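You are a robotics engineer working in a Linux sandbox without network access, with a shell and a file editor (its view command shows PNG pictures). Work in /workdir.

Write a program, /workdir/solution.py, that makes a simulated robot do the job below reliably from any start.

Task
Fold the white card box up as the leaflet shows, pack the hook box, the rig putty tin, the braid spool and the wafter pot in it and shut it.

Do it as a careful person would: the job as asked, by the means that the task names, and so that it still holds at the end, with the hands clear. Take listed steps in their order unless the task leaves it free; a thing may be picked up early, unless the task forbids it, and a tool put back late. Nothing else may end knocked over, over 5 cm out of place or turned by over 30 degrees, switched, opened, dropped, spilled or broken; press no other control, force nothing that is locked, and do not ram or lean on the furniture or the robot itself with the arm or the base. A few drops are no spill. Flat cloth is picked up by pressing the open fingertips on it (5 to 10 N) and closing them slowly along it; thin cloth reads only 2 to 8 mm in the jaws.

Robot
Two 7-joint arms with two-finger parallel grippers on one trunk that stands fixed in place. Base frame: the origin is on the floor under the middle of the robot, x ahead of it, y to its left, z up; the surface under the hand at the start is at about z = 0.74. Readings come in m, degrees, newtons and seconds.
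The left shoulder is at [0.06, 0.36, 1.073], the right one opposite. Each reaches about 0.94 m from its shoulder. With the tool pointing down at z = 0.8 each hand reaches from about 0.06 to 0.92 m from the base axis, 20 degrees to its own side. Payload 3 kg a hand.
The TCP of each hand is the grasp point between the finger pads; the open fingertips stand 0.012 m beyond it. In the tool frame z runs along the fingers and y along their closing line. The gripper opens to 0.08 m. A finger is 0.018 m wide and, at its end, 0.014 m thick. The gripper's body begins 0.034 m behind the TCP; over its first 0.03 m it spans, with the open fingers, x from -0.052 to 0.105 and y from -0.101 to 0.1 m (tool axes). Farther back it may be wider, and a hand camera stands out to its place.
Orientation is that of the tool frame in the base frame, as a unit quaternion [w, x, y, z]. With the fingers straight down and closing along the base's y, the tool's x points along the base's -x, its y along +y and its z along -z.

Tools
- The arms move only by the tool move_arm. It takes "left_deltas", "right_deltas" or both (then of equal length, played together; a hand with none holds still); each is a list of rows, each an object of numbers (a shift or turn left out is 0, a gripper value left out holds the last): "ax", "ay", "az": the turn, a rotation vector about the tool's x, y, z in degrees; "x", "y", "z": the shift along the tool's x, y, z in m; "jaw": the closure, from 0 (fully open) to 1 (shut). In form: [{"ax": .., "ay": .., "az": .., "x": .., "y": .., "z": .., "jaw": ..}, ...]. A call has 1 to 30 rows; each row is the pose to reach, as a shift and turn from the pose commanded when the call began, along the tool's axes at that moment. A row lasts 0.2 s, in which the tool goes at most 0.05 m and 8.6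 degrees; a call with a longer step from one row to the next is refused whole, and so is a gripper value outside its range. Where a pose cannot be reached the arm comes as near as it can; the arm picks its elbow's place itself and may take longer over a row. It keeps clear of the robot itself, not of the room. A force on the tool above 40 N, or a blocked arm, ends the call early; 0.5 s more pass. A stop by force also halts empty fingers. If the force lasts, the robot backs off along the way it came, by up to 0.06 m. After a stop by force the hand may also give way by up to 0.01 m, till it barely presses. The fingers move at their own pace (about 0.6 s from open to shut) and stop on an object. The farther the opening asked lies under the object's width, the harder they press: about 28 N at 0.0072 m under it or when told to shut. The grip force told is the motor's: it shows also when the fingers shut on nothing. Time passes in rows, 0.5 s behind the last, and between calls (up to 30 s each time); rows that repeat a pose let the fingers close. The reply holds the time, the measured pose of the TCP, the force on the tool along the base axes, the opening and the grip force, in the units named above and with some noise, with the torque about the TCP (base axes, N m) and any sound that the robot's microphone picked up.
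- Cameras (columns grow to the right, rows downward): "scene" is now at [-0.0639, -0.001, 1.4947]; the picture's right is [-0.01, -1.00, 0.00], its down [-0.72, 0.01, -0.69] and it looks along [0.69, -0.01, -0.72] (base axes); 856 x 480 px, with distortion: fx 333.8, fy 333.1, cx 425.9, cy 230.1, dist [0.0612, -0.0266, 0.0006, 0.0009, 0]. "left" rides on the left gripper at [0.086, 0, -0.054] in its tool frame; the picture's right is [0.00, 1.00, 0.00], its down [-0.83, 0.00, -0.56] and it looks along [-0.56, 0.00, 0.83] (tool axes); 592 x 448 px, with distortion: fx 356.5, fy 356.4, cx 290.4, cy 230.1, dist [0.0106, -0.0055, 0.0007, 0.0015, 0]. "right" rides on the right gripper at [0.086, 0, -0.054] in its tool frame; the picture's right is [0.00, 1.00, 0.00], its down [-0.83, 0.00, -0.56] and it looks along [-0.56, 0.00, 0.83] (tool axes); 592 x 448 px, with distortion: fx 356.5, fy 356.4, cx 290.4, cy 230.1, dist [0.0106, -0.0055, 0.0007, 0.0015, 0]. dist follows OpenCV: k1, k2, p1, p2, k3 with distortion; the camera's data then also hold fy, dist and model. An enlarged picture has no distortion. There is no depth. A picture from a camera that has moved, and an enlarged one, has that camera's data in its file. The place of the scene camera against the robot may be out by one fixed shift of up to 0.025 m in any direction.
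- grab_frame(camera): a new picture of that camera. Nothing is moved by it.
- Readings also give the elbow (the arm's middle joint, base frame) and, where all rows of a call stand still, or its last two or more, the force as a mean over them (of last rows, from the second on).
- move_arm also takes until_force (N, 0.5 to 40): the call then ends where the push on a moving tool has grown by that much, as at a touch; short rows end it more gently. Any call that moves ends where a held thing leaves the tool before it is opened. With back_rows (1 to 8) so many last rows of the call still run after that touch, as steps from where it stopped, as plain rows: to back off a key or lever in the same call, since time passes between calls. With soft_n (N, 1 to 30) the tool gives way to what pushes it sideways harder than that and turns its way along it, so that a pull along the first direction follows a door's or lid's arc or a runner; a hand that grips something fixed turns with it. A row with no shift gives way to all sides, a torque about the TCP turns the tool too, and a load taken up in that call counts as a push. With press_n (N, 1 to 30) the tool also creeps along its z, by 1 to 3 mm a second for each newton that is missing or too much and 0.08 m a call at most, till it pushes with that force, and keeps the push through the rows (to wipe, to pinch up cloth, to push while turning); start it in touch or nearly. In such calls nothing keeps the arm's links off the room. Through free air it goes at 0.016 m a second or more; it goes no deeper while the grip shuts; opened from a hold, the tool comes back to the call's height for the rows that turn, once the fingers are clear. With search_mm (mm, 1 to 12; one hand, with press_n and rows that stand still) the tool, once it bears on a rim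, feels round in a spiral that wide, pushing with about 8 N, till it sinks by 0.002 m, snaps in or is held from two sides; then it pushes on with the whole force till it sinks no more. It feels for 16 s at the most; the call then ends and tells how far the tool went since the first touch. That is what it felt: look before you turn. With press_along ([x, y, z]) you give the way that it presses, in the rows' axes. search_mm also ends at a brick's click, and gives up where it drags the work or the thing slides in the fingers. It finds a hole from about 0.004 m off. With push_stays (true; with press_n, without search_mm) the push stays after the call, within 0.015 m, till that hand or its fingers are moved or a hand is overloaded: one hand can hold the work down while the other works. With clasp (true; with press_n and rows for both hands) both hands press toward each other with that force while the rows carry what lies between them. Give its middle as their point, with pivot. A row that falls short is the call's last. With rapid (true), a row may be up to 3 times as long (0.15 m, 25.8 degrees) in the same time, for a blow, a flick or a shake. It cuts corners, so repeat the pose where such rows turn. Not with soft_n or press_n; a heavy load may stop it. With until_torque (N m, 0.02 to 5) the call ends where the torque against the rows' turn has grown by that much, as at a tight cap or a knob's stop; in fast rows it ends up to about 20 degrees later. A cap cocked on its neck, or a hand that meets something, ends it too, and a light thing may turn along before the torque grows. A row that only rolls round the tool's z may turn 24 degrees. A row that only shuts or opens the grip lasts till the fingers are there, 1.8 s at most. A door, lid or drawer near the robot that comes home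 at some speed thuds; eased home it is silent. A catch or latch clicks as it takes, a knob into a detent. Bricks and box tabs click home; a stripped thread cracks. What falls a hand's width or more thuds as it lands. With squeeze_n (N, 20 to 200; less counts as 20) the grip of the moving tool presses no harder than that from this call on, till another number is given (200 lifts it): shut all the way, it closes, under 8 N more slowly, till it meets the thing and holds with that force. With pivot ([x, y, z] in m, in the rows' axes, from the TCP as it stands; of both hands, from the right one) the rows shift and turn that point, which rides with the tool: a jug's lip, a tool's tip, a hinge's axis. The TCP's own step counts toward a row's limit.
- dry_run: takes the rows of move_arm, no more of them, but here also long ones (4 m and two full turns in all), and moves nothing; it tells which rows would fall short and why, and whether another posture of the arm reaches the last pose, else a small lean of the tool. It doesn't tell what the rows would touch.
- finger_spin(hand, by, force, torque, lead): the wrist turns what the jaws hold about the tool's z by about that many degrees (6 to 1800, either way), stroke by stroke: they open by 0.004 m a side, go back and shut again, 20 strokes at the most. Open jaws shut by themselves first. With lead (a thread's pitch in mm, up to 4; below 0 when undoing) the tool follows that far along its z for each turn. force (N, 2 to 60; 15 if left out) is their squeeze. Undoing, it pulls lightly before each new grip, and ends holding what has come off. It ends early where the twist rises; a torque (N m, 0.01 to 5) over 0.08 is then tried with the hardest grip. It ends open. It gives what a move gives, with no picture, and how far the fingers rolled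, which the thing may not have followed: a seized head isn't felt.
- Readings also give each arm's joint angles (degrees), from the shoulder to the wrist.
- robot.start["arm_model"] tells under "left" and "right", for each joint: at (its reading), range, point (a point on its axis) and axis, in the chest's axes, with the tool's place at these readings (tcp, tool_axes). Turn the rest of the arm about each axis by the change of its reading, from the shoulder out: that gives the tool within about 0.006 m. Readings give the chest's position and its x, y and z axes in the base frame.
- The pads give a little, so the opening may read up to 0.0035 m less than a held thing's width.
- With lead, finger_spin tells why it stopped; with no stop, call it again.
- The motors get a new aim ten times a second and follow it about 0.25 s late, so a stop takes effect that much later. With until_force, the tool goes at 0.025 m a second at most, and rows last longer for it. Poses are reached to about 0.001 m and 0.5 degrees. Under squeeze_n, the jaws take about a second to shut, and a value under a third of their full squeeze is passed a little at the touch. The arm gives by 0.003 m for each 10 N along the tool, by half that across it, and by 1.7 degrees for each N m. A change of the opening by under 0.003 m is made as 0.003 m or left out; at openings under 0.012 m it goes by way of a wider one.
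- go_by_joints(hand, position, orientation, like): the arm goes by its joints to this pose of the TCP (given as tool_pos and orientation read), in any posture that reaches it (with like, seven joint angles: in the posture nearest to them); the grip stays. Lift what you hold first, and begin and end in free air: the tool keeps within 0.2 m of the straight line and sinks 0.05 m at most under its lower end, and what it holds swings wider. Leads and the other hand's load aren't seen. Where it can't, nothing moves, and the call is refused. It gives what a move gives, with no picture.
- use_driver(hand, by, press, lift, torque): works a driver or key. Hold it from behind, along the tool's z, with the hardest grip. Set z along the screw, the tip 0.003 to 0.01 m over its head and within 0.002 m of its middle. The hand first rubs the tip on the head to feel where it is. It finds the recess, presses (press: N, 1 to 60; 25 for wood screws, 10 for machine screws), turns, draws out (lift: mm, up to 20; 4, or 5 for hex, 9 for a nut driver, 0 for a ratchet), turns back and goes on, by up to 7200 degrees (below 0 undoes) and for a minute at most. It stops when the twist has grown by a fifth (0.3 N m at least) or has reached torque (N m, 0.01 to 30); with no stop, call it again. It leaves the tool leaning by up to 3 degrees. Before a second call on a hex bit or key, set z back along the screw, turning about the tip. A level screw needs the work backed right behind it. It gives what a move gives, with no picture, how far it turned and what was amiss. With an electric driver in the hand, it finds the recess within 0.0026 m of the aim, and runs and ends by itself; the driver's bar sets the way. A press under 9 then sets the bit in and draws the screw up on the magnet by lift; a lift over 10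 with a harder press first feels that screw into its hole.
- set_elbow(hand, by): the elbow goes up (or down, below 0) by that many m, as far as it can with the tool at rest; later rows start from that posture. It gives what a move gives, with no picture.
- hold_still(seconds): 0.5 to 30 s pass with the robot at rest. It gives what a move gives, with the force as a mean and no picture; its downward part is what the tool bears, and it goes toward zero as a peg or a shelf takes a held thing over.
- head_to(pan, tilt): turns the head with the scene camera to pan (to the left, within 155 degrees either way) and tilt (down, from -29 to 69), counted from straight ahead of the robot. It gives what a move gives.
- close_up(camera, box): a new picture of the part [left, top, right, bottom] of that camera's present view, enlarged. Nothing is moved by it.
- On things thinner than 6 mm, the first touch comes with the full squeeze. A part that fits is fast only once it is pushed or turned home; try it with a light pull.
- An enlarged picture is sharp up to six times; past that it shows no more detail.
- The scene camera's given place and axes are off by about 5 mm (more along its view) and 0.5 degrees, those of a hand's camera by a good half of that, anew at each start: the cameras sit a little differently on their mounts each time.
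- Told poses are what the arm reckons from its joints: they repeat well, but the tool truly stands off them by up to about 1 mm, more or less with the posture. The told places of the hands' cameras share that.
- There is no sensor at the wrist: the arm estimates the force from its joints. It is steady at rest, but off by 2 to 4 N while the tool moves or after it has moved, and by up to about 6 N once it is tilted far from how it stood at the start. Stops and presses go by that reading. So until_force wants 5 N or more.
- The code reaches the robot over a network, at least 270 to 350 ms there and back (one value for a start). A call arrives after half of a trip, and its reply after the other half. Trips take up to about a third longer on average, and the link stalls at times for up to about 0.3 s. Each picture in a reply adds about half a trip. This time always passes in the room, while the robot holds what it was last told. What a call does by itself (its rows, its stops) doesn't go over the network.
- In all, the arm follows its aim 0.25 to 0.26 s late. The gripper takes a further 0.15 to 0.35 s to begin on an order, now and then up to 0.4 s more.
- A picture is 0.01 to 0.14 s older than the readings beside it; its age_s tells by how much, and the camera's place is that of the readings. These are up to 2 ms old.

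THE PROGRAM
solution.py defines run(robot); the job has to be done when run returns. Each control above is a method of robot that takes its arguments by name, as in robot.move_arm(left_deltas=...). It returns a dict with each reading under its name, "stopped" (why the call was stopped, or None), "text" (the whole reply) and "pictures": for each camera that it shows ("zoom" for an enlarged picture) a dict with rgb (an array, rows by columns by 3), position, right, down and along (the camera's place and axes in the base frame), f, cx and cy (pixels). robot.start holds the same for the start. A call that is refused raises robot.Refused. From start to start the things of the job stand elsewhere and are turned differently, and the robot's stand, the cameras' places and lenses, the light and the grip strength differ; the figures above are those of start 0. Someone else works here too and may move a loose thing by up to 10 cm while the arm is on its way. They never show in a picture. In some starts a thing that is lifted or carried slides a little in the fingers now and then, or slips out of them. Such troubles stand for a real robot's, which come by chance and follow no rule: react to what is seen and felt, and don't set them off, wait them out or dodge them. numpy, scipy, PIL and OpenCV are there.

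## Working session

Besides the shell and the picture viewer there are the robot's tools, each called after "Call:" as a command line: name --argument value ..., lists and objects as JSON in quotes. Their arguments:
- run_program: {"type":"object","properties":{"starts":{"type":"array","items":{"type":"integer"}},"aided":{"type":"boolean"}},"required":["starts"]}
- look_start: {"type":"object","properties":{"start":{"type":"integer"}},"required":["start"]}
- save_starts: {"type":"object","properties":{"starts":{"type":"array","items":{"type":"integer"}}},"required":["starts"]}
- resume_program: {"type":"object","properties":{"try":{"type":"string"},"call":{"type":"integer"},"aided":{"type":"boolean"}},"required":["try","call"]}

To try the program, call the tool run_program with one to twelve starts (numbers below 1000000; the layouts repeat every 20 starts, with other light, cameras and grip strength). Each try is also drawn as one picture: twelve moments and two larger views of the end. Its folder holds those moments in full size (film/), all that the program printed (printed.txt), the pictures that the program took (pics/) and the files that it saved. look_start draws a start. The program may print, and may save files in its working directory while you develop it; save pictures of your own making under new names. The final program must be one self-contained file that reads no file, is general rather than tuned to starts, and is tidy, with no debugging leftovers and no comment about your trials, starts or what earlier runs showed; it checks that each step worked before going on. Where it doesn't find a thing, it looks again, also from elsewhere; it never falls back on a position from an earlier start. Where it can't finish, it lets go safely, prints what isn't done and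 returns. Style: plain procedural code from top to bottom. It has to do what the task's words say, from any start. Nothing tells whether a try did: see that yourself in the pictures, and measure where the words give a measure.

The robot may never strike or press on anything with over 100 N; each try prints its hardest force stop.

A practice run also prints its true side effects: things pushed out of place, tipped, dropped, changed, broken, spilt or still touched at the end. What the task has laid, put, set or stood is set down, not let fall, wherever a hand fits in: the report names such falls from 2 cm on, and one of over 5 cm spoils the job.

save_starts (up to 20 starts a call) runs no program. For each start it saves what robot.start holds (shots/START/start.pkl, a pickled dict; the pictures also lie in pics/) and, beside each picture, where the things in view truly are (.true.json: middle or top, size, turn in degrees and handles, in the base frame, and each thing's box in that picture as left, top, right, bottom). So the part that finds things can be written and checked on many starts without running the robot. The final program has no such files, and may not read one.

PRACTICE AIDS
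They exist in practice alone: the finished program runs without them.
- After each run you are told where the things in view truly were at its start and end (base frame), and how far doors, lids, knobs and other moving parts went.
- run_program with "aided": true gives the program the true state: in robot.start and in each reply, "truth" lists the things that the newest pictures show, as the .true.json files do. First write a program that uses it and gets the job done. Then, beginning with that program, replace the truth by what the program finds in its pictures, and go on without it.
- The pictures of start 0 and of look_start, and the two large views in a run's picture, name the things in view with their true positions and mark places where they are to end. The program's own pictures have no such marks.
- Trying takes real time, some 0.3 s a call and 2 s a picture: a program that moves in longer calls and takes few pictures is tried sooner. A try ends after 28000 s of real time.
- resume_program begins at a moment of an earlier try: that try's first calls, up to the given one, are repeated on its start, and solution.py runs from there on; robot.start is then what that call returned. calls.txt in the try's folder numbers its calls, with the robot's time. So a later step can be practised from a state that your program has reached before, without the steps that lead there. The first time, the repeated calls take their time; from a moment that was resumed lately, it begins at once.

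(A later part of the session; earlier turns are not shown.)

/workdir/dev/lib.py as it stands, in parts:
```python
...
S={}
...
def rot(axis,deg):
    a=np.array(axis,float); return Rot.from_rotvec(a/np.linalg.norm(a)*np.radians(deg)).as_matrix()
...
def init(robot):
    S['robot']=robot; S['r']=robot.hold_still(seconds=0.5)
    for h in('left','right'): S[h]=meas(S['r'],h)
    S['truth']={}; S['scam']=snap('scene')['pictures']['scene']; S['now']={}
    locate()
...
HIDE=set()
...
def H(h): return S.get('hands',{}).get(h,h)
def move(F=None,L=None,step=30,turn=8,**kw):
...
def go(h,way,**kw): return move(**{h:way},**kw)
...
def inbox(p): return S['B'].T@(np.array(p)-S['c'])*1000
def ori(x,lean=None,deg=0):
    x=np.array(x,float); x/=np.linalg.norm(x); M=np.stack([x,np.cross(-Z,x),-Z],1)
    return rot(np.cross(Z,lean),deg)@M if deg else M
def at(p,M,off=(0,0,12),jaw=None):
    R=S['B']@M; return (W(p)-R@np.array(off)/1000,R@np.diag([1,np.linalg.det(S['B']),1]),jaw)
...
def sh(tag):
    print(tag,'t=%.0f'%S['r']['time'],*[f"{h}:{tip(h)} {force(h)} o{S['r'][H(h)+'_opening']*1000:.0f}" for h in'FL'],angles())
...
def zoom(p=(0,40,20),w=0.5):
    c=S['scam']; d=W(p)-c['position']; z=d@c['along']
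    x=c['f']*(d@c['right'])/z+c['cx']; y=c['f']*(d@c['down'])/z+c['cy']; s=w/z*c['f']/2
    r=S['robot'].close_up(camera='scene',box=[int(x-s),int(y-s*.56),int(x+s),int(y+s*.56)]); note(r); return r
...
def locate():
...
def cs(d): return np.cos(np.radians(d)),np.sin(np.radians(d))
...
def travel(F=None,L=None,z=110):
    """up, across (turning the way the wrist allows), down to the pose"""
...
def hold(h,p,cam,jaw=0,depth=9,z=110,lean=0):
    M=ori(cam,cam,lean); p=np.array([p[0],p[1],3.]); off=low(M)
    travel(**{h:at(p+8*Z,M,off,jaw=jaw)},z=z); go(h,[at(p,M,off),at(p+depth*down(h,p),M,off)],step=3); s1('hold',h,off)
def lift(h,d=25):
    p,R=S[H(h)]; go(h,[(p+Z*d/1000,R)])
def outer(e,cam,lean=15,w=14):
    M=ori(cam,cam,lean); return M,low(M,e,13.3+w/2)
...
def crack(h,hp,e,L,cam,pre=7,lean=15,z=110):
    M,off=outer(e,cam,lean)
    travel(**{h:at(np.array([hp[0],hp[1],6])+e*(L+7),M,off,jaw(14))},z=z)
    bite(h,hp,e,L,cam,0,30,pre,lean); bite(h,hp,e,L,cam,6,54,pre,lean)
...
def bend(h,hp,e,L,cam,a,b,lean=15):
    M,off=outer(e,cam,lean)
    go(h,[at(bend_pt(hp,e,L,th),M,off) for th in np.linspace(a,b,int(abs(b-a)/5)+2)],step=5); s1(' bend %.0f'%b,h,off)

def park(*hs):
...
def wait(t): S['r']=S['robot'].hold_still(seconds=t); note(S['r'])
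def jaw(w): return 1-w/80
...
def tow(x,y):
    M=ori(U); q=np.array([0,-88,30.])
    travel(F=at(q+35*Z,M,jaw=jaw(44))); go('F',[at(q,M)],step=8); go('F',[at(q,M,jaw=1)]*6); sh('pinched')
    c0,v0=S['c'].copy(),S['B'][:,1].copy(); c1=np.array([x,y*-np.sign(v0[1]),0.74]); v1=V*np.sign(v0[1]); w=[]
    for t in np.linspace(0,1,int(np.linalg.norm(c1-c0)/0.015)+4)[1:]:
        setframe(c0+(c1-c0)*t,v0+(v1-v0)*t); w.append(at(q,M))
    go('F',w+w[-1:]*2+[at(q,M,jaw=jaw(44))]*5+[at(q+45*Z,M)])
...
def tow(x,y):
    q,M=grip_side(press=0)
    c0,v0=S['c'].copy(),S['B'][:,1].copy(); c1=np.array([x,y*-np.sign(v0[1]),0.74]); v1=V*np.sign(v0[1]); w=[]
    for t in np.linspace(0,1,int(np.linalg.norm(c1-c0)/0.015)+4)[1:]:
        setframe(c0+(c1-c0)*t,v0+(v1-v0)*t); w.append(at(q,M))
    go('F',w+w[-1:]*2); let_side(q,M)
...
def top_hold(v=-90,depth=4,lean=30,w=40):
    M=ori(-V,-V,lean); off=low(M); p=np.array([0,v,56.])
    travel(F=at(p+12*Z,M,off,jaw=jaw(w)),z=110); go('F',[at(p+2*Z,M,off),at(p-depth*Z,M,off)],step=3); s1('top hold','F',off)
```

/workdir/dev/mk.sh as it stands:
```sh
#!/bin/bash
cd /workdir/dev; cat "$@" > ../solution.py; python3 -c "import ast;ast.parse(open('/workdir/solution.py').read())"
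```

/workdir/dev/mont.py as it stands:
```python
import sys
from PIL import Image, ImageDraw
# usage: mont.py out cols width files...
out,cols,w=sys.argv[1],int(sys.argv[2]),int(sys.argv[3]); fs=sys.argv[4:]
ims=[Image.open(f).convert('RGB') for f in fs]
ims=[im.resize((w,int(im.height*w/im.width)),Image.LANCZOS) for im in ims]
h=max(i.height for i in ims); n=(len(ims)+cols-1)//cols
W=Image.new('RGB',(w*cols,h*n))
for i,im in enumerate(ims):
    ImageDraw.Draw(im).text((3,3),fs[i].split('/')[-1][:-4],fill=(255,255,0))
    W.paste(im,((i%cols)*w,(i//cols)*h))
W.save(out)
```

```bash
cd /workdir; cat >> dev/lib.py <<'EOF'
def lid_lift(top=85,alpha=68):
    hinge=np.array([0,91.5,1.5]); M0=ori(U,V,90-alpha); d=-M0[:,2]
    def P(b,j=None,r=21,short=0):
        R=rot(U,b); return at(hinge+R@(V*(226-short)+d*r),R@M0,jaw=j)
    travel(L=P(0,jaw(40),60),z=90); go('L',[P(0)],step=8); go('L',[P(0,1)]*6); sh('flap')
    for a,b in((0,20),(20,55),(55,top)):
        go('L',[P(t,short=min(t/10,1)) for t in np.linspace(a,b,11)[1:]]); sh(b)
    print(S['r'][H('L')+'_joint angles'])
    wait(4); rest=top*0.4
    go('L',[P(t) for t in np.linspace(top,rest,10)[1:]]+[P(rest,jaw(40))]*5+[P(rest,r=70)]); sh('rel')
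def square(beta,r,j=None,out=0):
    c,s=cs(beta); b=min(beta,90); A=np.array([0,91.5+53.1*cs(b)[0],1.5+53.1*cs(b)[1]]); n=np.array([0,s,-c]); d=np.array([0,c,s])
    P=A+d*r+n*(1.5+out)
    g=min(np.interp(beta,(15,35),(35,45)),np.degrees(np.arccos(np.clip((93.5-P[1])/80,-1,1))))
    M=ori(U,V,g); k=-np.sign(M[1,1])
    return at(P,M,min(((0,k*40,12),(0,k*53.3,12)),key=lambda o:n@M@o),j)
def reach(beta): return np.interp(beta,(45,100,135),(158,150,66))
def sweep(a,b,dt=3): go('L',[square(t,reach(t)) for t in np.linspace(a,b,int(abs(b-a)/dt)+2)]); sh('lid %d'%b)
def tuck_pt(beta,alpha,j=None,h=30):
    c,s=cs(beta); c2,s2=cs(beta+alpha); M=ori(-V,-V,40)
    return at((0,91.5+173*c+h*c2+1.5*s2,54.6+173*s+h*s2-1.5*c2),M,(-8.6,0,12),j)
EOF
cat > dev/e28.py <<'EOF'

def main(robot):
    init(robot); zoom(); locate(); HIDE.update(('fw','lfe','rfe','iw','wt'))
    hold('F',(0,195),-V,depth=11,lean=20)
    crack('L',(-38,317.5),V,45,-U,z=80); M,off=outer(V,-U)
    go('L',[at((-38,315+55,5),M,off)]); bend('L',(-38,315),V,45,-U,0,110); wait(5); sh('held'); bend('L',(-38,315),V,45,-U,110,45)
    park('F','L'); zoom((0,120,20),0.55); locate(); sh('done')
    tow(0.50,0.0); park('F'); zoom(); locate()
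    top_hold(); lid_lift(); lift('F',40); travel(L=at((0,380,250),ori(V),jaw=0),z=250); park('F','L'); zoom((0,50,100),0.6); locate(); sh('back wall')
EOF
dev/mk.sh lib.py e28.py
```

```text
(no output)
```

Call:
resume_program --try "047_start0" --call 228 --aided true

```text
start 0: the program ran to its end; ended at 660 s after 54 calls; force stops 0; side effects: none; picture: runs/055_start0/film.png
truly, at the start (base frame, m): white card box middle [0.614, 0.031, 0.741], turned 167.0 degrees; hook box middle [0.766, -0.426, 0.749], turned 150.0 degrees; white card box inside top [0.614, 0.029, 0.743], turned 167.0 degrees; rig putty tin middle [0.815, -0.316, 0.749], turned 7.0 degrees; braid spool middle [0.492, 0.287, 0.749], turned -140.0 degrees; wafter pot middle [0.818, 0.241, 0.753], turned 23.0 degrees; white card box right front ear middle [0.521, 0.173, 0.741], turned to -0.0 degrees (shut 90.0, open 0.0); white card box right side middle [0.494, 0.059, 0.741], turned to 0.0 degrees (shut 90.0, open 0.0); white card box wall top middle [0.648, 0.175, 0.741], turned to -0.0 degrees (shut 90.0, open 0.0); white card box front wall middle [0.641, 0.146, 0.741], turned to -0.0 degrees (shut 90.0, open 0.0); white card box inner wall middle [0.655, 0.204, 0.741], turned to -0.0 degrees (shut 90.0, open 0.0); white card box left lid wing middle [0.67, -0.223, 0.741], turned to 0.0 degrees (shut 90.0, open 0.0); white card box lid middle [0.561, -0.194, 0.741], turned to 0.0 degrees (shut 90.0, open 0.0); white card box lid flap middle [0.536, -0.3, 0.741], turned to 0.0 degrees (shut 90.0, open 0.0); white card box left back ear middle [0.707, -0.112, 0.741], turned to 0.0 degrees (shut 90.0, open 0.0); white card box back wall middle [0.587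, -0.084, 0.741], turned to -0.0 degrees (shut 90.0, open 0.0)
truly, at the end (base frame, m): white card box middle [0.502, 0.0, 0.741], turned -180.0 degrees; hook box middle [0.766, -0.426, 0.749], turned 150.0 degrees; white card box inside top [0.502, -0.002, 0.743], turned -180.0 degrees; rig putty tin middle [0.815, -0.316, 0.749], turned 7.0 degrees; braid spool middle [0.492, 0.287, 0.749], turned -140.0 degrees; wafter pot middle [0.818, 0.241, 0.753], turned 23.0 degrees; white card box lid flap middle [0.504, -0.286, 0.877], turned to 64.0 degrees (shut 90.0, open 0.0); white card box lid middle [0.504, -0.213, 0.812], turned to -0.5 degrees (shut 90.0, open 0.0); white card box right lid wing middle [0.413, -0.206, 0.832], turned to 95.6 degrees (shut 90.0, open 0.0); white card box left lid wing middle [0.594, -0.204, 0.832], turned to 93.9 degrees (shut 90.0, open 0.0); white card box back wall middle [0.503, -0.115, 0.755], turned to 30.6 degrees (shut 90.0, open 0.0); white card box wall top middle [0.501, 0.088, 0.795], turned to 81.6 degrees (shut 90.0, open 0.0); white card box front wall middle [0.501, 0.091, 0.768], turned to 89.5 degrees (shut 90.0, open 0.0); white card box inner wall middle [0.501, 0.084, 0.769], turned to 97.5 degrees (shut 90.0, open 0.0); white card box right back ear middle [0.435, -0.092, 0.769], turned to 84.2 degrees (shut 90.0, open 0.0); white card box left back ear middle [0.57, -0.091, 0.768], turned to 84.6 degrees (shut 90.0, open 0.0)
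truly, parts that move: white card box right front ear turns from 90 (shut) to 0 (open) degrees: -0 at the start, -0 to 89.6 on the way, 89.6 at the end; white card box right side turns from 90 (shut) to 0 (open) degrees: 0 at the start, 0 to 89 on the way, 88.9 at the end; white card box wall top turns from 90 (shut) to 0 (open) degrees: -0 at the start, -0 to 81.6 on the way, 81.6 at the end; white card box front wall turns from 90 (shut) to 0 (open) degrees: -0 at the start, -0 to 89.7 on the way, 89.5 at the end; white card box inner wall turns from 90 (shut) to 0 (open) degrees: -0 at the start, -0 to 97.6 on the way, 97.5 at the end; white card box left lid wing turns from 90 (shut) to 0 (open) degrees: 0 at the start, 0 to 158.6 on the way, 93.9 at the end; white card box lid turns from 90 (shut) to 0 (open) degrees: 0 at the start, -0.5 to 14.5 on the way, -0.5 at the end; white card box lid flap turns from 90 (shut) to 0 (open) degrees: 0 at the start, 0 to 110.7 on the way, 64 at the end
moved [0. 0.] yaw 0.0
hold [ -0.9 195.7   3. ] F [-4.8  3.9 22. ] lbe=84 llw=94 ls=89 rbe=84 rlw=96 rs=89
 bite [-37.2 369.9   4.8] F [-1.1  0.3 -0.2] lbe=84 llw=94 ls=89 lf=8 rbe=84 rlw=96 rs=89
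 bite [-36.8 370.    4.2] F [0.1 0.9 0.2] lbe=84 llw=94 ls=89 lf=24 rbe=84 rlw=96 rs=89
 bend 110 [-36.7 305.7  32.3] F [ 2.4  5.7 -0.9] lbe=84 llw=94 ls=89 lf=110 rbe=84 rlw=96 rs=89
held t=578 F:[ -0.3 201.8   5.7] [-1.8 -1.8 23.9] o80 L:[-28.5 325.8  34.5] [ 1.8  5.  -1.1] o13 lbe=84 llw=94 ls=89 lf=111 rbe=84 rlw=96 rs=89
 bend 45 [-37.  338.4  24.2] F [ 0.3 -0.2 -0.4] lbe=84 llw=94 ls=89 lf=64 rbe=84 rlw=96 rs=89
moved [ 2.7 -2.5] yaw -0.2
done t=588 F:[ -35.9 -214.8  147.6] [ 0.7  0.6 -0.2] o0 L:[-34.1 504.7 148.3] [-1.   1.4 -1.1] o0 llw=94 ls=89 lf=64 rlw=96 rs=89
side held t=598 F:[-97.5 -19.6  31.7] [0.1 0.2 0.6] o3 L:[-34.1 504.6 148.3] [-0.8  1.2 -1.1] o0 lbe=84 ls=89 lf=64 rbe=84 rs=89
moved [-1.3  0.6] yaw -0.3
top hold [ -0.7 -89.1  56.4] F [ 1.8 -0.8 12.7] lbe=84 ls=90 lf=64 rbe=84 rs=89
flap t=629 F:[ -0.8 -81.8  60.7] [ 2.2  0.8 12.6] o40 L:[  0.4 325.4  21.1] [-1.   2.6 -1.5] o3 llw=94 ls=90 lf=68 rlw=96 rs=89
20 t=632 F:[ -0.8 -82.   60.7] [ 1.5  1.2 12. ] o40 L:[  1.2 303.9  98.9] [-0.8  4.9 -1.1] o3 llw=94 ls=90 lid=11 lf=66 rlw=96 rs=89
55 t=635 F:[ -1.1 -81.7  60.7] [ 1.8  0.1 12.1] o40 L:[  0.4 208.7 203.8] [ 0.5  5.5 -1.1] o3 llw=94 ls=90 lid=14 lf=64 rlw=96 rs=89
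85 t=638 F:[ -1.2 -81.7  60.7] [ 1.2  0.8 11.6] o40 L:[  0.4  92.  235.7] [-0.4  4.4 -1.1] o3 llw=94 ls=90 lid=12 lf=65 rlw=96 rs=89
[8.6, 40.8, 49.6, 95.2, -56.4, 120.3, 68.6]
rel t=648 F:[ -1.2 -81.8  60.7] [ 0.5  0.4 12.6] o40 L:[ -0.5 263.4 196.6] [-0.2  2.2 -1.7] o40 llw=94 ls=89 lf=64 rlw=96 rs=89
joints L [ 0.2  8.7  0.8 -0.9 -6.5  6.9  3.8] [ 0.1 -0.8 -0.1  0.   0.9 -0.6 -0.4] None
moved [-0.7 -0.2] yaw -0.2
back wall t=660 F:[  -1.8 -359.8  147.8] [ 0.2  0.8 -0.3] o0 L:[  5.1 358.8 148.1] [-0.5  2.  -0.7] o0 bw=31 lbe=85 llw=94 lf=64 rbe=84 rlw=96
```

```bash
cd /workdir; tail -1 runs/055_start0/calls.txt; cat > dev/e29.py <<'EOF'

def main(robot):
    init(robot); zoom(); locate(); HIDE.update(('fw','lfe','rfe','iw','wt'))
    top_hold(lean=35)
    travel(L=square(20,215,0),z=220); go('L',[square(20,158)],step=10); sh('under')
    sweep(20,45); sweep(45,100); sweep(100,125); sweep(125,136); zoom((0,0,80),0.5)
    p,R=S[H('F')]; go('F',[(p+S['B']@[0,-0.02,0.015],R),at((0,-150,105),ori(-V,-V,40),jaw=jaw(40))]); sh('F off')
    sweep(136,160,2); zoom((0,0,80),0.5)
    go('F',[tuck_pt(160,45)]); go('F',[tuck_pt(160,a) for a in range(50,101,5)]); sh('tuck'); zoom((0,0,80),0.5)
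    move(F=[tuck_pt(b,np.interp(b,(160,169),(100,96)),h=np.interp(b,(160,169),(30,20))) for b in range(161,170)],L=[square(b,66) for b in range(161,170)]); sh('in'); zoom((0,0,80),0.5)
    p,R=S[H('F')]; go('F',[(p+S['B']@[0,-0.03,0.01],R)],step=5); sh('F off')
    sweep(169,180,1); go('L',[square(180,66,out=-d) for d in(1,2,3,4,4,4)]); sh('down'); zoom((0,0,80),0.5)
    wait(3); go('L',[square(180,66,out=d) for d in(0,4,8,12,20,40,60)]); sh('up'); park('F','L'); zoom((0,0,50),0.4); sh('end'); wait(30); zoom((0,0,50),0.4); sh('end')
EOF
dev/mk.sh lib.py e29.py
```

```text
282 660.1 s close_up
```

Call:
resume_program --try "055_start0" --call 282 --aided true

```text
start 0: the program ran to its end; ended at 714 s after 28 calls; force stops 1, the hardest at 42 N; side effects: dp box lid is still touched; dp box flap is still touched; picture: runs/056_start0/film.png
truly, at the start (base frame, m): white card box middle [0.614, 0.031, 0.741], turned 167.0 degrees; hook box middle [0.766, -0.426, 0.749], turned 150.0 degrees; white card box inside top [0.614, 0.029, 0.743], turned 167.0 degrees; rig putty tin middle [0.815, -0.316, 0.749], turned 7.0 degrees; braid spool middle [0.492, 0.287, 0.749], turned -140.0 degrees; wafter pot middle [0.818, 0.241, 0.753], turned 23.0 degrees; white card box right front ear middle [0.521, 0.173, 0.741], turned to -0.0 degrees (shut 90.0, open 0.0); white card box right side middle [0.494, 0.059, 0.741], turned to 0.0 degrees (shut 90.0, open 0.0); white card box wall top middle [0.648, 0.175, 0.741], turned to -0.0 degrees (shut 90.0, open 0.0); white card box front wall middle [0.641, 0.146, 0.741], turned to -0.0 degrees (shut 90.0, open 0.0); white card box inner wall middle [0.655, 0.204, 0.741], turned to -0.0 degrees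 (shut 90.0, open 0.0); white card box left lid wing middle [0.67, -0.223, 0.741], turned to 0.0 degrees (shut 90.0, open 0.0); white card box lid middle [0.561, -0.194, 0.741], turned to 0.0 degrees (shut 90.0, open 0.0); white card box lid flap middle [0.536, -0.3, 0.741], turned to 0.0 degrees (shut 90.0, open 0.0); white card box left back ear middle [0.707, -0.112, 0.741], turned to 0.0 degrees (shut 90.0, open 0.0); white card box back wall middle [0.587, -0.084, 0.741], turned to -0.0 degrees (shut 90.0, open 0.0)
truly, at the end (base frame, m): white card box middle [0.501, 0.023, 0.741], turned -180.0 degrees; hook box middle [0.766, -0.426, 0.749], turned 150.0 degrees; white card box inside top [0.501, 0.021, 0.743], turned -180.0 degrees; braid spool middle [0.492, 0.287, 0.749], turned -140.0 degrees; wafter pot middle [0.818, 0.241, 0.753], turned 23.0 degrees; white card box wall top middle [0.5, 0.111, 0.795], turned to 81.9 degrees (shut 90.0, open 0.0); white card box lid flap middle [0.5, 0.107, 0.844], turned to 63.8 degrees (shut 90.0, open 0.0); white card box back wall middle [0.502, -0.07, 0.768], turned to 88.5 degrees (shut 90.0, open 0.0); white card box front wall middle [0.5, 0.115, 0.768], turned to 89.5 degrees (shut 90.0, open 0.0); white card box inner wall middle [0.5, 0.107, 0.769], turned to 97.2 degrees (shut 90.0, open 0.0); white card box left back ear middle [0.569, -0.065, 0.768], turned to 89.5 degrees (shut 90.0, open 0.0); white card box right back ear middle [0.434, -0.066, 0.769], turned to 89.5 degrees (shut 90.0, open 0.0); white card box lid middle [0.501, 0.01, 0.827], turned to 69.8 degrees (shut 90.0, open 0.0); white card box right front ear middle [0.432, 0.111, 0.769], turned to 89.6 degrees (shut 90.0, open 0.0);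 white card box left lid wing middle [0.591, 0.022, 0.809], turned to 93.9 degrees (shut 90.0, open 0.0); white card box right lid wing middle [0.411, 0.02, 0.809], turned to 95.5 degrees (shut 90.0, open 0.0)
truly, parts that move: white card box right front ear turns from 90 (shut) to 0 (open) degrees: -0 at the start, -0 to 90 on the way, 89.6 at the end; white card box right side turns from 90 (shut) to 0 (open) degrees: 0 at the start, 0 to 89 on the way, 88.9 at the end; white card box wall top turns from 90 (shut) to 0 (open) degrees: -0 at the start, -0 to 81.9 on the way, 81.9 at the end; white card box front wall turns from 90 (shut) to 0 (open) degrees: -0 at the start, -0 to 90.4 on the way, 89.5 at the end; white card box inner wall turns from 90 (shut) to 0 (open) degrees: -0 at the start, -0 to 97.6 on the way, 97.2 at the end; white card box left lid wing turns from 90 (shut) to 0 (open) degrees: 0 at the start, 0 to 94 on the way, 93.9 at the end; white card box lid turns from 90 (shut) to 0 (open) degrees: 0 at the start, -0.5 to 69.8 on the way, 69.8 at the end; white card box lid flap turns from 90 (shut) to 0 (open) degrees: 0 at the start, 0 to 111.7 on the way, 63.8 at the end
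moved [0. 0.] yaw 0.0
top hold [ -0.3 -89.4  56.6] F [2.8 0.1 9.6] llw=94 ls=89 lf=64 rlw=96 rs=89
under t=680 F:[ -0.4 -82.4  61.6] [ 3.3  0.4 10.3] o40 L:[  0.1 333.1  40.1] [-0.3  1.4 -1.4] o80 llw=94 ls=89 lf=64 rlw=96 rs=89
lid 45 t=683 F:[ -0.4 -82.4  61.6] [2.4 0.2 9.4] o40 L:[  0.4 280.1 111.6] [-1.7  1.5 -2.9] o80 llw=94 ls=89 lid=1 lf=64 rlw=96 rs=89
lid 100 t=688 F:[ -0.5 -82.4  61.6] [ 2.3 -0.2  9.7] o40 L:[  0.4 105.3 165. ] [-1.6  3.4 -1.5] o80 llw=94 ls=89 lid=9 lf=64 rlw=96 rs=89
lid 125 t=691 F:[ -0.5 -82.3  61.7] [2.1 0.4 9.5] o40 L:[ 0.9 79.  91.1] [-0.3  2.   0.7] o80 bw=90 lbe=90 llw=94 lid=34 rbe=90 rlw=96
lid 136 t=693 F:[ -0.5 -82.6  61.7] [ 1.7 -0.9  9.3] o40 L:[ 0.6 74.8 72.8] [-1.8  3.9 -1.2] o80 bw=90 lbe=90 lid=46 lf=64 rbe=90 rlw=96
F off t=694 F:[   0.2 -150.1  106.1] [ 1.3  0.4 -1.5] o40 L:[ 0.8 73.2 73. ] [-2.5  1.3 -0.5] o80 bw=90 lbe=90 llw=94 lid=38 rbe=90 rlw=96
lid 160 t=698 F:[   0.2 -149.8  105.7] [ 1.2 -0.  -1.4] o40 L:[-0.3 62.5 54.8] [-0.6  0.3  1.7] o80 bw=90 lbe=90 llw=94 lid=61 lf=64 rbe=90
tuck t=703 F:[  0.1 -84.9  79.8] [ 0.8 -1.9 -2.3] o40 L:[ 0.1 62.5 55. ] [-2.4  2.5  2.4] o80 bw=90 lbe=90 llw=94 lid=60 lf=111 rbe=90
in t=706 F:[  0.5 -88.3  62.3] [-0.5 -1.4 -4.7] o40 L:[ 0.  60.8 51.6] [-0.5  2.5 14.6] o80 bw=90 lbe=90 llw=94 lid=66 lf=112 rbe=90
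F off t=709 F:[   0.4 -118.6   72.5] [ 1.8 -1.4 -4. ] o40 L:[-0.2 61.1 50.6] [-1.6  3.4 12.1] o80 bw=90 lbe=90 llw=94 lid=68 lf=68 rbe=90
lid 180 t=712 F:[   0.1 -120.9   71.3] [-0.9 -7.4 -8.8] o40 L:[-0.8 60.3 50.1] [ 6.7 10.6 36. ] o80 bw=90 lbe=90 llw=94 lid=68 lf=66 rbe=90
RESYNC right [ 0.3  0.4 19.1] stopped in row 2 (right hand): the force on the tool passed its limit at 42 N (the readings are from after the stop); the commanded pose is now the measured one []
STOP t=713 F:[  -0.5 -121.7   71. ] [-0.2  0.6 -2.1] o40 L:[-0.3 58.6 50.5] [1.  1.8 4.8] o80 bw=88 lbe=90 llw=94 lid=70 lf=64 rbe=90
```

```bash
cd /workdir; head -8 runs/056_start0/printed.txt;  python3 dev/mont.py /tmp/m.png 3 600 $(ls runs/056_start0/pics/*zoom.png | tail -8)
```

```text
moved [0. 0.] yaw 0.0
top hold [ -0.3 -89.4  56.6] F [2.8 0.1 9.6] llw=94 ls=89 lf=64 rlw=96 rs=89
under t=680 F:[ -0.4 -82.4  61.6] [ 3.3  0.4 10.3] o40 L:[  0.1 333.1  40.1] [-0.3  1.4 -1.4] o80 llw=94 ls=89 lf=64 rlw=96 rs=89
lid 45 t=683 F:[ -0.4 -82.4  61.6] [2.4 0.2 9.4] o40 L:[  0.4 280.1 111.6] [-1.7  1.5 -2.9] o80 llw=94 ls=89 lid=1 lf=64 rlw=96 rs=89
lid 100 t=688 F:[ -0.5 -82.4  61.6] [ 2.3 -0.2  9.7] o40 L:[  0.4 105.3 165. ] [-1.6  3.4 -1.5] o80 llw=94 ls=89 lid=9 lf=64 rlw=96 rs=89
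lid 125 t=691 F:[ -0.5 -82.3  61.7] [2.1 0.4 9.5] o40 L:[ 0.9 79.  91.1] [-0.3  2.   0.7] o80 bw=90 lbe=90 llw=94 lid=34 rbe=90 rlw=96
lid 136 t=693 F:[ -0.5 -82.6  61.7] [ 1.7 -0.9  9.3] o40 L:[ 0.6 74.8 72.8] [-1.8  3.9 -1.2] o80 bw=90 lbe=90 lid=46 lf=64 rbe=90 rlw=96
F off t=694 F:[   0.2 -150.1  106.1] [ 1.3  0.4 -1.5] o40 L:[ 0.8 73.2 73. ] [-2.5  1.3 -0.5] o80 bw=90 lbe=90 llw=94 lid=38 rbe=90 rlw=96
```

View /tmp/m.png

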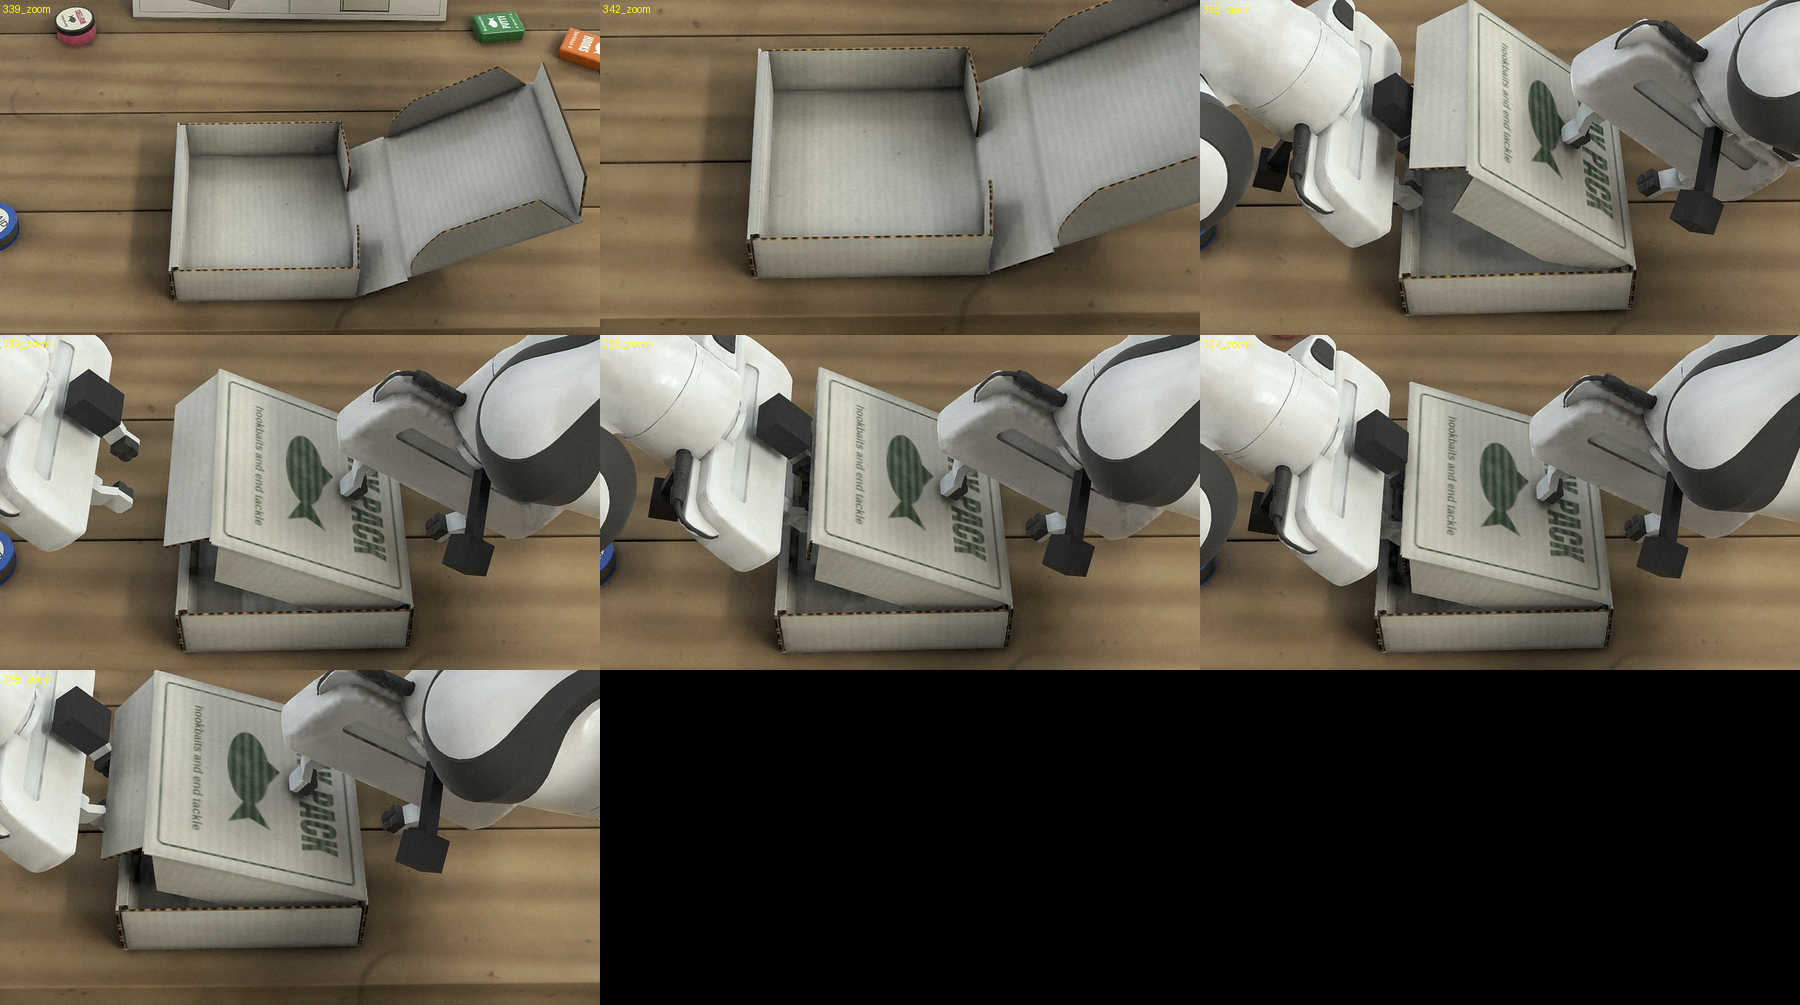

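```bash
cd /workdir; cat >> dev/lib.py <<'EOF'
def tuck_pt(beta,h,dv=0,j=None):
    c,s=cs(beta); M=ori(-V,-V,10)
    return at((0,90+173*c+0.18*h+dv,max(54.6+173*s-h,61)),M,(-8.6,0,12),j)
EOF
cat > dev/e29.py <<'EOF'

def main(robot):
    init(robot); zoom(); locate(); HIDE.update(('fw','lfe','rfe','iw','wt'))
    top_hold(lean=40)
    travel(L=square(20,215,0),z=220); go('L',[square(20,158)],step=10); sh('under')
    sweep(20,45); sweep(45,100); sweep(100,125); sweep(125,139); zoom((0,0,80),0.5)
    p,R=S[H('F')]; go('F',[(p+S['B']@[0,-0.02,0.015],R),tuck_pt(160,14,-85,jaw(50))]); sh('F off')
    sweep(139,160,2); zoom((0,0,80),0.5)
    go('F',[tuck_pt(160,14,d) for d in(-50,-25,-10,-5,0)],step=5); sh('push'); go('F',[tuck_pt(160,28,0)],step=5); sh('tuck'); zoom((0,0,80),0.5)
    for bs in(range(161,166),range(166,170)):
        move(F=[tuck_pt(b,28,np.interp(b,(164,169),(0,-3))) for b in bs],L=[square(b,66) for b in bs]); sh('in')
    zoom((0,0,80),0.5)
    p,R=S[H('F')]; go('F',[(p+S['B']@[0,-0.03,0.01],R)],step=5); sh('F off')
    sweep(169,180,1); go('L',[square(180,66,out=-d) for d in(1,2,3,4,4,4)]); sh('down'); zoom((0,0,80),0.5)
    wait(3); go('L',[square(180,66,out=d) for d in(0,4,8,12,20,40,60)]); sh('up'); park('F','L'); zoom((0,0,50),0.4); sh('end'); wait(30); zoom((0,0,50),0.4); sh('end')
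EOF
dev/mk.sh lib.py e29.py
```

```text
(no output)
```

Call:
resume_program --try "055_start0" --call 282 --aided true

```text
start 0: the program ran to its end; ended at 763 s after 38 calls; force stops 0; side effects: none; picture: runs/057_start0/film.png
truly, at the start (base frame, m): white card box middle [0.614, 0.031, 0.741], turned 167.0 degrees; hook box middle [0.766, -0.426, 0.749], turned 150.0 degrees; white card box inside top [0.614, 0.029, 0.743], turned 167.0 degrees; rig putty tin middle [0.815, -0.316, 0.749], turned 7.0 degrees; braid spool middle [0.492, 0.287, 0.749], turned -140.0 degrees; wafter pot middle [0.818, 0.241, 0.753], turned 23.0 degrees; white card box right front ear middle [0.521, 0.173, 0.741], turned to -0.0 degrees (shut 90.0, open 0.0); white card box right side middle [0.494, 0.059, 0.741], turned to 0.0 degrees (shut 90.0, open 0.0); white card box wall top middle [0.648, 0.175, 0.741], turned to -0.0 degrees (shut 90.0, open 0.0); white card box front wall middle [0.641, 0.146, 0.741], turned to -0.0 degrees (shut 90.0, open 0.0); white card box inner wall middle [0.655, 0.204, 0.741], turned to -0.0 degrees (shut 90.0, open 0.0); white card box left lid wing middle [0.67, -0.223, 0.741], turned to 0.0 degrees (shut 90.0, open 0.0); white card box lid middle [0.561, -0.194, 0.741], turned to 0.0 degrees (shut 90.0, open 0.0); white card box lid flap middle [0.536, -0.3, 0.741], turned to 0.0 degrees (shut 90.0, open 0.0); white card box left back ear middle [0.707, -0.112, 0.741], turned to 0.0 degrees (shut 90.0, open 0.0); white card box back wall middle [0.587, -0.084, 0.741], turned to -0.0 degrees (shut 90.0, open 0.0)
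truly, at the end (base frame, m): white card box middle [0.502, 0.002, 0.741], turned -178.0 degrees; hook box middle [0.766, -0.426, 0.749], turned 150.0 degrees; white card box inside top [0.503, 0.0, 0.743], turned -178.0 degrees; rig putty tin middle [0.815, -0.316, 0.749], turned 7.0 degrees; braid spool middle [0.492, 0.287, 0.749], turned -140.0 degrees; wafter pot middle [0.818, 0.241, 0.753], turned 23.0 degrees; white card box lid middle [0.506, -0.094, 0.866], turned to 55.9 degrees (shut 90.0, open 0.0); white card box back wall middle [0.506, -0.106, 0.763], turned to 52.6 degrees (shut 90.0, open 0.0); white card box wall top middle [0.5, 0.091, 0.795], turned to 81.7 degrees (shut 90.0, open 0.0); white card box front wall middle [0.499, 0.094, 0.768], turned to 89.5 degrees (shut 90.0, open 0.0); white card box right lid wing middle [0.415, -0.076, 0.863], turned to 94.5 degrees (shut 90.0, open 0.0); white card box inner wall middle [0.5, 0.087, 0.769], turned to 97.4 degrees (shut 90.0, open 0.0); white card box right back ear middle [0.438, -0.09, 0.768], turned to 86.7 degrees (shut 90.0, open 0.0); white card box right front ear middle [0.432, 0.088, 0.768], turned to 89.6 degrees (shut 90.0, open 0.0); white card box left back ear middle [0.573, -0.085, 0.768], turned to 87.0 degrees (shut 90.0, open 0.0); white card box lid flap middle [0.504, -0.048, 0.959], turned to 41.7 degrees (shut 90.0, open 0.0)
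truly, parts that move: white card box right front ear turns from 90 (shut) to 0 (open) degrees: -0 at the start, -0 to 90 on the way, 89.6 at the end; white card box right side turns from 90 (shut) to 0 (open) degrees: 0 at the start, 0 to 88.9 on the way, 88.9 at the end; white card box wall top turns from 90 (shut) to 0 (open) degrees: -0 at the start, -0 to 81.7 on the way, 81.7 at the end; white card box front wall turns from 90 (shut) to 0 (open) degrees: -0 at the start, -0 to 90.5 on the way, 89.5 at the end; white card box inner wall turns from 90 (shut) to 0 (open) degrees: -0 at the start, -0 to 97.5 on the way, 97.4 at the end; white card box left lid wing turns from 90 (shut) to 0 (open) degrees: 0 at the start, 0 to 93.9 on the way, 93 at the end; white card box lid turns from 90 (shut) to 0 (open) degrees: 0 at the start, -0.6 to 90.1 on the way, 55.9 at the end; white card box lid flap turns from 90 (shut) to 0 (open) degrees: 0 at the start, 0 to 65.1 on the way, 41.7 at the end

top hold [ -0.  -89.7  56.7] F [ 2.4 -0.4  9.7] llw=94 ls=89 lf=64 rlw=96 rs=89
under t=681 F:[ -0.1 -83.2  62.3] [ 2.5 -0.1  9.5] o40 L:[  0.2 333.8  40.4] [-1.6  4.2 -1.6] o80 llw=94 ls=89 lf=65 rlw=96 rs=89
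lid 45 t=684 F:[ -0.1 -83.2  62.3] [ 2.2 -0.1  9.4] o40 L:[  0.7 280.5 111.8] [-1.   1.8 -3. ] o80 llw=94 ls=89 lid=1 lf=64 rlw=96 rs=89
lid 100 t=689 F:[ -0.2 -83.2  62.3] [ 2.4 -0.4  9.7] o40 L:[  0.2 106.3 165. ] [-0.6  2.6 -0.8] o80 llw=94 ls=89 lid=9 lf=64 rlw=96 rs=89
lid 125 t=692 F:[  0.  -83.2  62.3] [ 2.6 -0.8  9.4] o40 L:[ 1.1 79.9 91.5] [-1.4  0.8  1.5] o80 bw=90 lbe=90 llw=94 lid=34 rbe=90 rlw=96
lid 139 t=694 F:[  0.  -83.5  62.3] [ 3.1 -1.5  9.9] o40 L:[ 0.8 72.9 70.6] [-1.5  4.4  0.3] o80 bw=90 lbe=90 lid=48 lf=64 rbe=90 rlw=96
F off t=696 F:[   0.4 -163.3   99. ] [ 0.   0.4 -0.3] o50 L:[ 0.9 72.3 70.7] [-2.4  0.6  0.8] o80 bw=90 lbe=90 llw=94 lid=44 lf=64 rbe=90 rlw=96
lid 160 t=699 F:[   0.4 -163.2   98.9] [ 0.2  0.6 -0.1] o50 L:[ 0.3 62.8 54.4] [-0.3  1.5  0.4] o80 bw=90 lbe=90 llw=94 lid=65 lf=64 rbe=90 rlw=96
push t=704 F:[ -0.4 -79.6  99.8] [-0.4 -2.8  1. ] o50 L:[ 0.3 64.6 53.9] [-0.1  3.7 -2.5] o80 bw=86 lbe=89 lid=78 lf=65 rbe=89 rlw=96
tuck t=705 F:[ -1.1 -78.4  85.3] [ 1.1 -7.8  2.7] o50 L:[-0.1 66.4 53.9] [-0.   9.3 -2.4] o80 bw=87 lbe=89 lid=85 lf=60 rbe=89 rlw=95
in t=707 F:[  0.1 -82.9  71.7] [ 0.2 -6.8  2.3] o50 L:[ 0.  64.8 51. ] [-0.5  7.3  3.1] o80 bw=87 lbe=89 lid=87 lf=51 rbe=89 rlw=95
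in t=709 F:[ -0.3 -85.5  63.1] [ 1.  -0.9  6.7] o50 L:[ 0.6 62.8 46.6] [-0.2  4.6  2.4] o80 bw=88 lbe=90 lid=89 lf=30 rbe=90 rlw=94
F off t=712 F:[   0.1 -116.1   70.1] [ 0.3  0.8 -0.4] o50 L:[ 0.5 61.2 46.4] [-0.7  1.3 -0.2] o80 bw=87 lbe=89 lid=82 lf=52 rbe=89 rlw=94
lid 180 t=715 F:[   0.2 -115.9   70.2] [ 0.1  0.8 -1. ] o50 L:[ 0.7 59.7 38.1] [1.3 0.6 9.8] o80 bw=88 lbe=90 lid=88 lf=35 rbe=90 rlw=94
down t=717 F:[   0.3 -115.9   70.3] [ 0.2  0.9 -1. ] o50 L:[ 0.4 59.6 36.5] [ 3.4  1.6 16. ] o80 bw=88 lbe=90 lid=90 lf=21 rbe=90 rlw=94
up t=724 F:[   0.1 -115.9   70.1] [ 0.2  0.4 -0.6] o50 L:[ 1.  61.2 94.5] [ 0.   0.  -2.5] o80 bw=87 lbe=89 lid=83 lf=41 rbe=89 rlw=94
joints L [ -0.2 -13.3  -0.5   1.8  12.5  -9.7  -8.1] [ 0.3 -1.1 -0.3  0.   1.1 -0.7 -0.6] None
end t=731 F:[  -0.8 -360.2  148.5] [ 1.3  0.3 -0.1] o0 L:[  4.9 359.2 147.7] [ 0.9  0.9 -0.2] o0 bw=53 lbe=87 llw=93 lid=56 rbe=87 rlw=94
end t=762 F:[  -0.9 -360.3  148.4] [ 1.2  0.1 -0.3] o0 L:[  4.8 359.2 147.7] [0.8 0.9 0. ] o0 bw=53 lbe=87 llw=93 lid=56 rbe=87 rlw=94
```

```bash
cd /workdir; head -8 runs/057_start0/printed.txt;  python3 dev/mont.py /tmp/m.png 3 600 $(ls runs/057_start0/pics/*zoom.png | tail -6)
```

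```text
moved [0. 0.] yaw 0.0
top hold [ -0.  -89.7  56.7] F [ 2.4 -0.4  9.7] llw=94 ls=89 lf=64 rlw=96 rs=89
under t=681 F:[ -0.1 -83.2  62.3] [ 2.5 -0.1  9.5] o40 L:[  0.2 333.8  40.4] [-1.6  4.2 -1.6] o80 llw=94 ls=89 lf=65 rlw=96 rs=89
lid 45 t=684 F:[ -0.1 -83.2  62.3] [ 2.2 -0.1  9.4] o40 L:[  0.7 280.5 111.8] [-1.   1.8 -3. ] o80 llw=94 ls=89 lid=1 lf=64 rlw=96 rs=89
lid 100 t=689 F:[ -0.2 -83.2  62.3] [ 2.4 -0.4  9.7] o40 L:[  0.2 106.3 165. ] [-0.6  2.6 -0.8] o80 llw=94 ls=89 lid=9 lf=64 rlw=96 rs=89
lid 125 t=692 F:[  0.  -83.2  62.3] [ 2.6 -0.8  9.4] o40 L:[ 1.1 79.9 91.5] [-1.4  0.8  1.5] o80 bw=90 lbe=90 llw=94 lid=34 rbe=90 rlw=96
lid 139 t=694 F:[  0.  -83.5  62.3] [ 3.1 -1.5  9.9] o40 L:[ 0.8 72.9 70.6] [-1.5  4.4  0.3] o80 bw=90 lbe=90 lid=48 lf=64 rbe=90 rlw=96
F off t=696 F:[   0.4 -163.3   99. ] [ 0.   0.4 -0.3] o50 L:[ 0.9 72.3 70.7] [-2.4  0.6  0.8] o80 bw=90 lbe=90 llw=94 lid=44 lf=64 rbe=90 rlw=96
```

View /tmp/m.png

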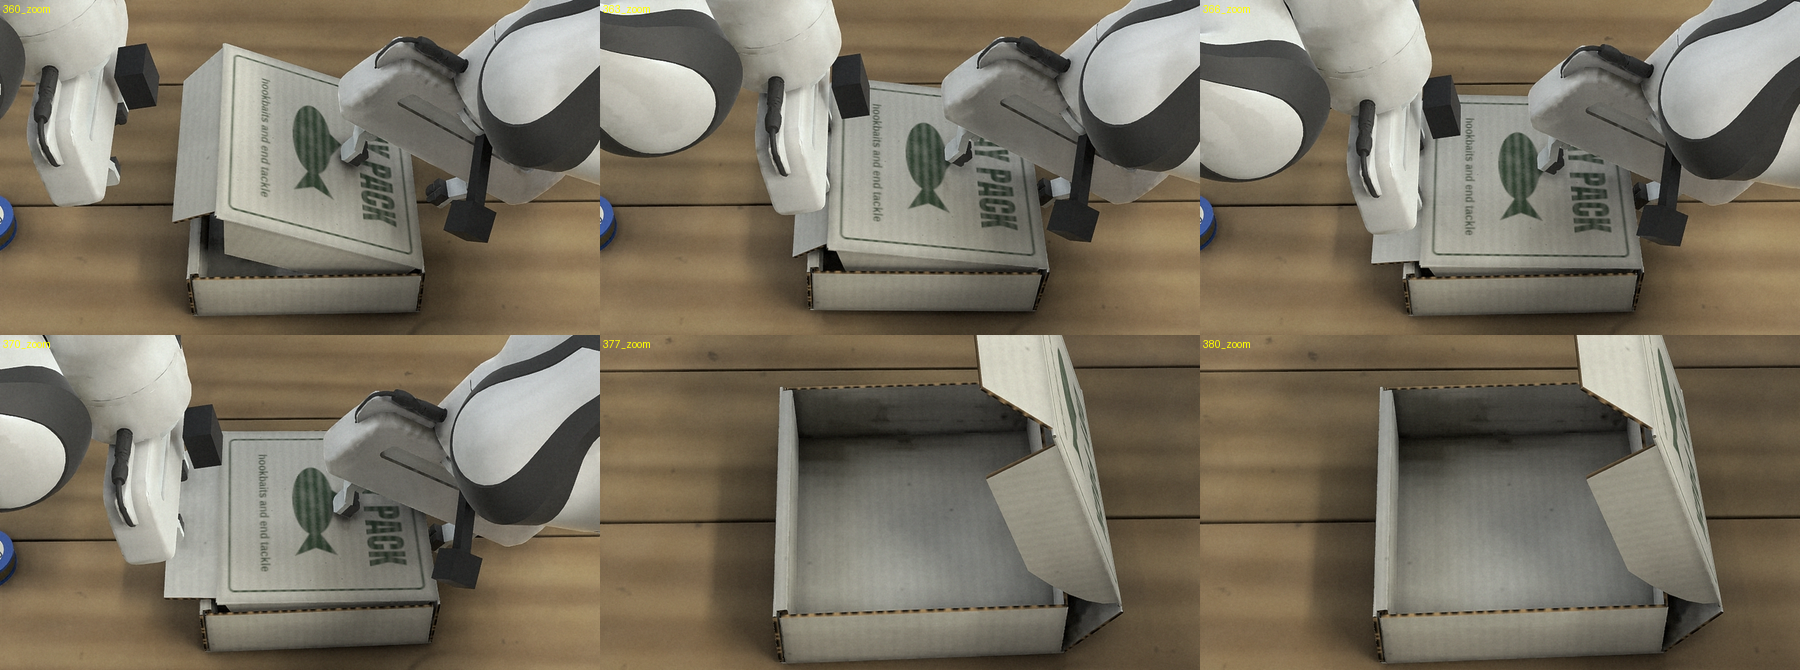

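```bash
cd /workdir; cat >> dev/lib.py <<'EOF'
def pack(name,u,v):
    t=S['truth'][name]; p=inbox(t['centre']); p[2]=7; w=t['size'][0]*1000
    h='F' if p[1]<0 else 'L'; out=-V if h=='F' else V
    cam=out
    if t['size'][0]!=t['size'][1]:
        a=np.radians(t['yaw']); cam=S['B'].T@np.array([-np.sin(a),np.cos(a),0]); cam*=np.sign(cam@(out+0.5*U))
    M=ori(cam); z=70 if h=='F' else 185
    travel(**{h:at(p+25*Z,M,jaw=0)},z=z); go(h,[at(p,M)],step=6); go(h,[at(p,M,jaw=1)]*6); sh('grip '+name)
    M=ori(out); q=np.array([u,v,12.])
    travel(**{h:at(q+60*Z,M,jaw=1)},z=z); go(h,[at(q+12*Z,M)],step=8); go(h,[at(q,M)]+[at(q,M)]*2,step=3); sh('down')
    go(h,[at(q,M,jaw=jaw(w+5))]*5); sh('open'); go(h,[at(q+60*Z,M)],step=10); lift(h,z-60); zoom((0,0,20),0.4)
    print(name,inbox(S['truth'][name]['centre']))
def tuck_pt(beta,dv=0,h=42,j=None,lean=35):
    c,s=cs(beta); M=ori(-V,-V,lean)
    return at((0,90+173*c+dv,max(54.6+173*s-h,69)),M,(-8.6,0,12),j)
def lid_pt(beta,j=None,out=0):
    lean=np.interp(beta,(15,30),(32,42)); c,s=cs(beta); b=min(beta,90); M=ori(V,V,lean)
    r=np.interp(beta,(20,60,100,135),(163,151,151,138))
    A=np.array([0,91.5+53.1*cs(b)[0],1.5+53.1*cs(b)[1]]); n=np.array([0,s,-c]); d=np.array([0,c,s])
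    return at(A+d*r+n*(out+1.5),M,min(((8.6,0,12),(-8.6,0,12)),key=lambda o:n@M@o),j)
EOF
cat > dev/e30.py <<'EOF'

def main(robot):
    init(robot); zoom(); locate(); HIDE.update(('fw','lfe','rfe','iw','wt'))
    pack('hook box',37,36); pack('rig putty tin',36,-36); park('L'); pack('braid spool',-35,-36); pack('wafter pot',-36,36)
    park('F','L'); zoom((0,50,100),0.6); locate(); sh('packed')
EOF
dev/mk.sh lib.py e30.py
```

```text
(no output)
```

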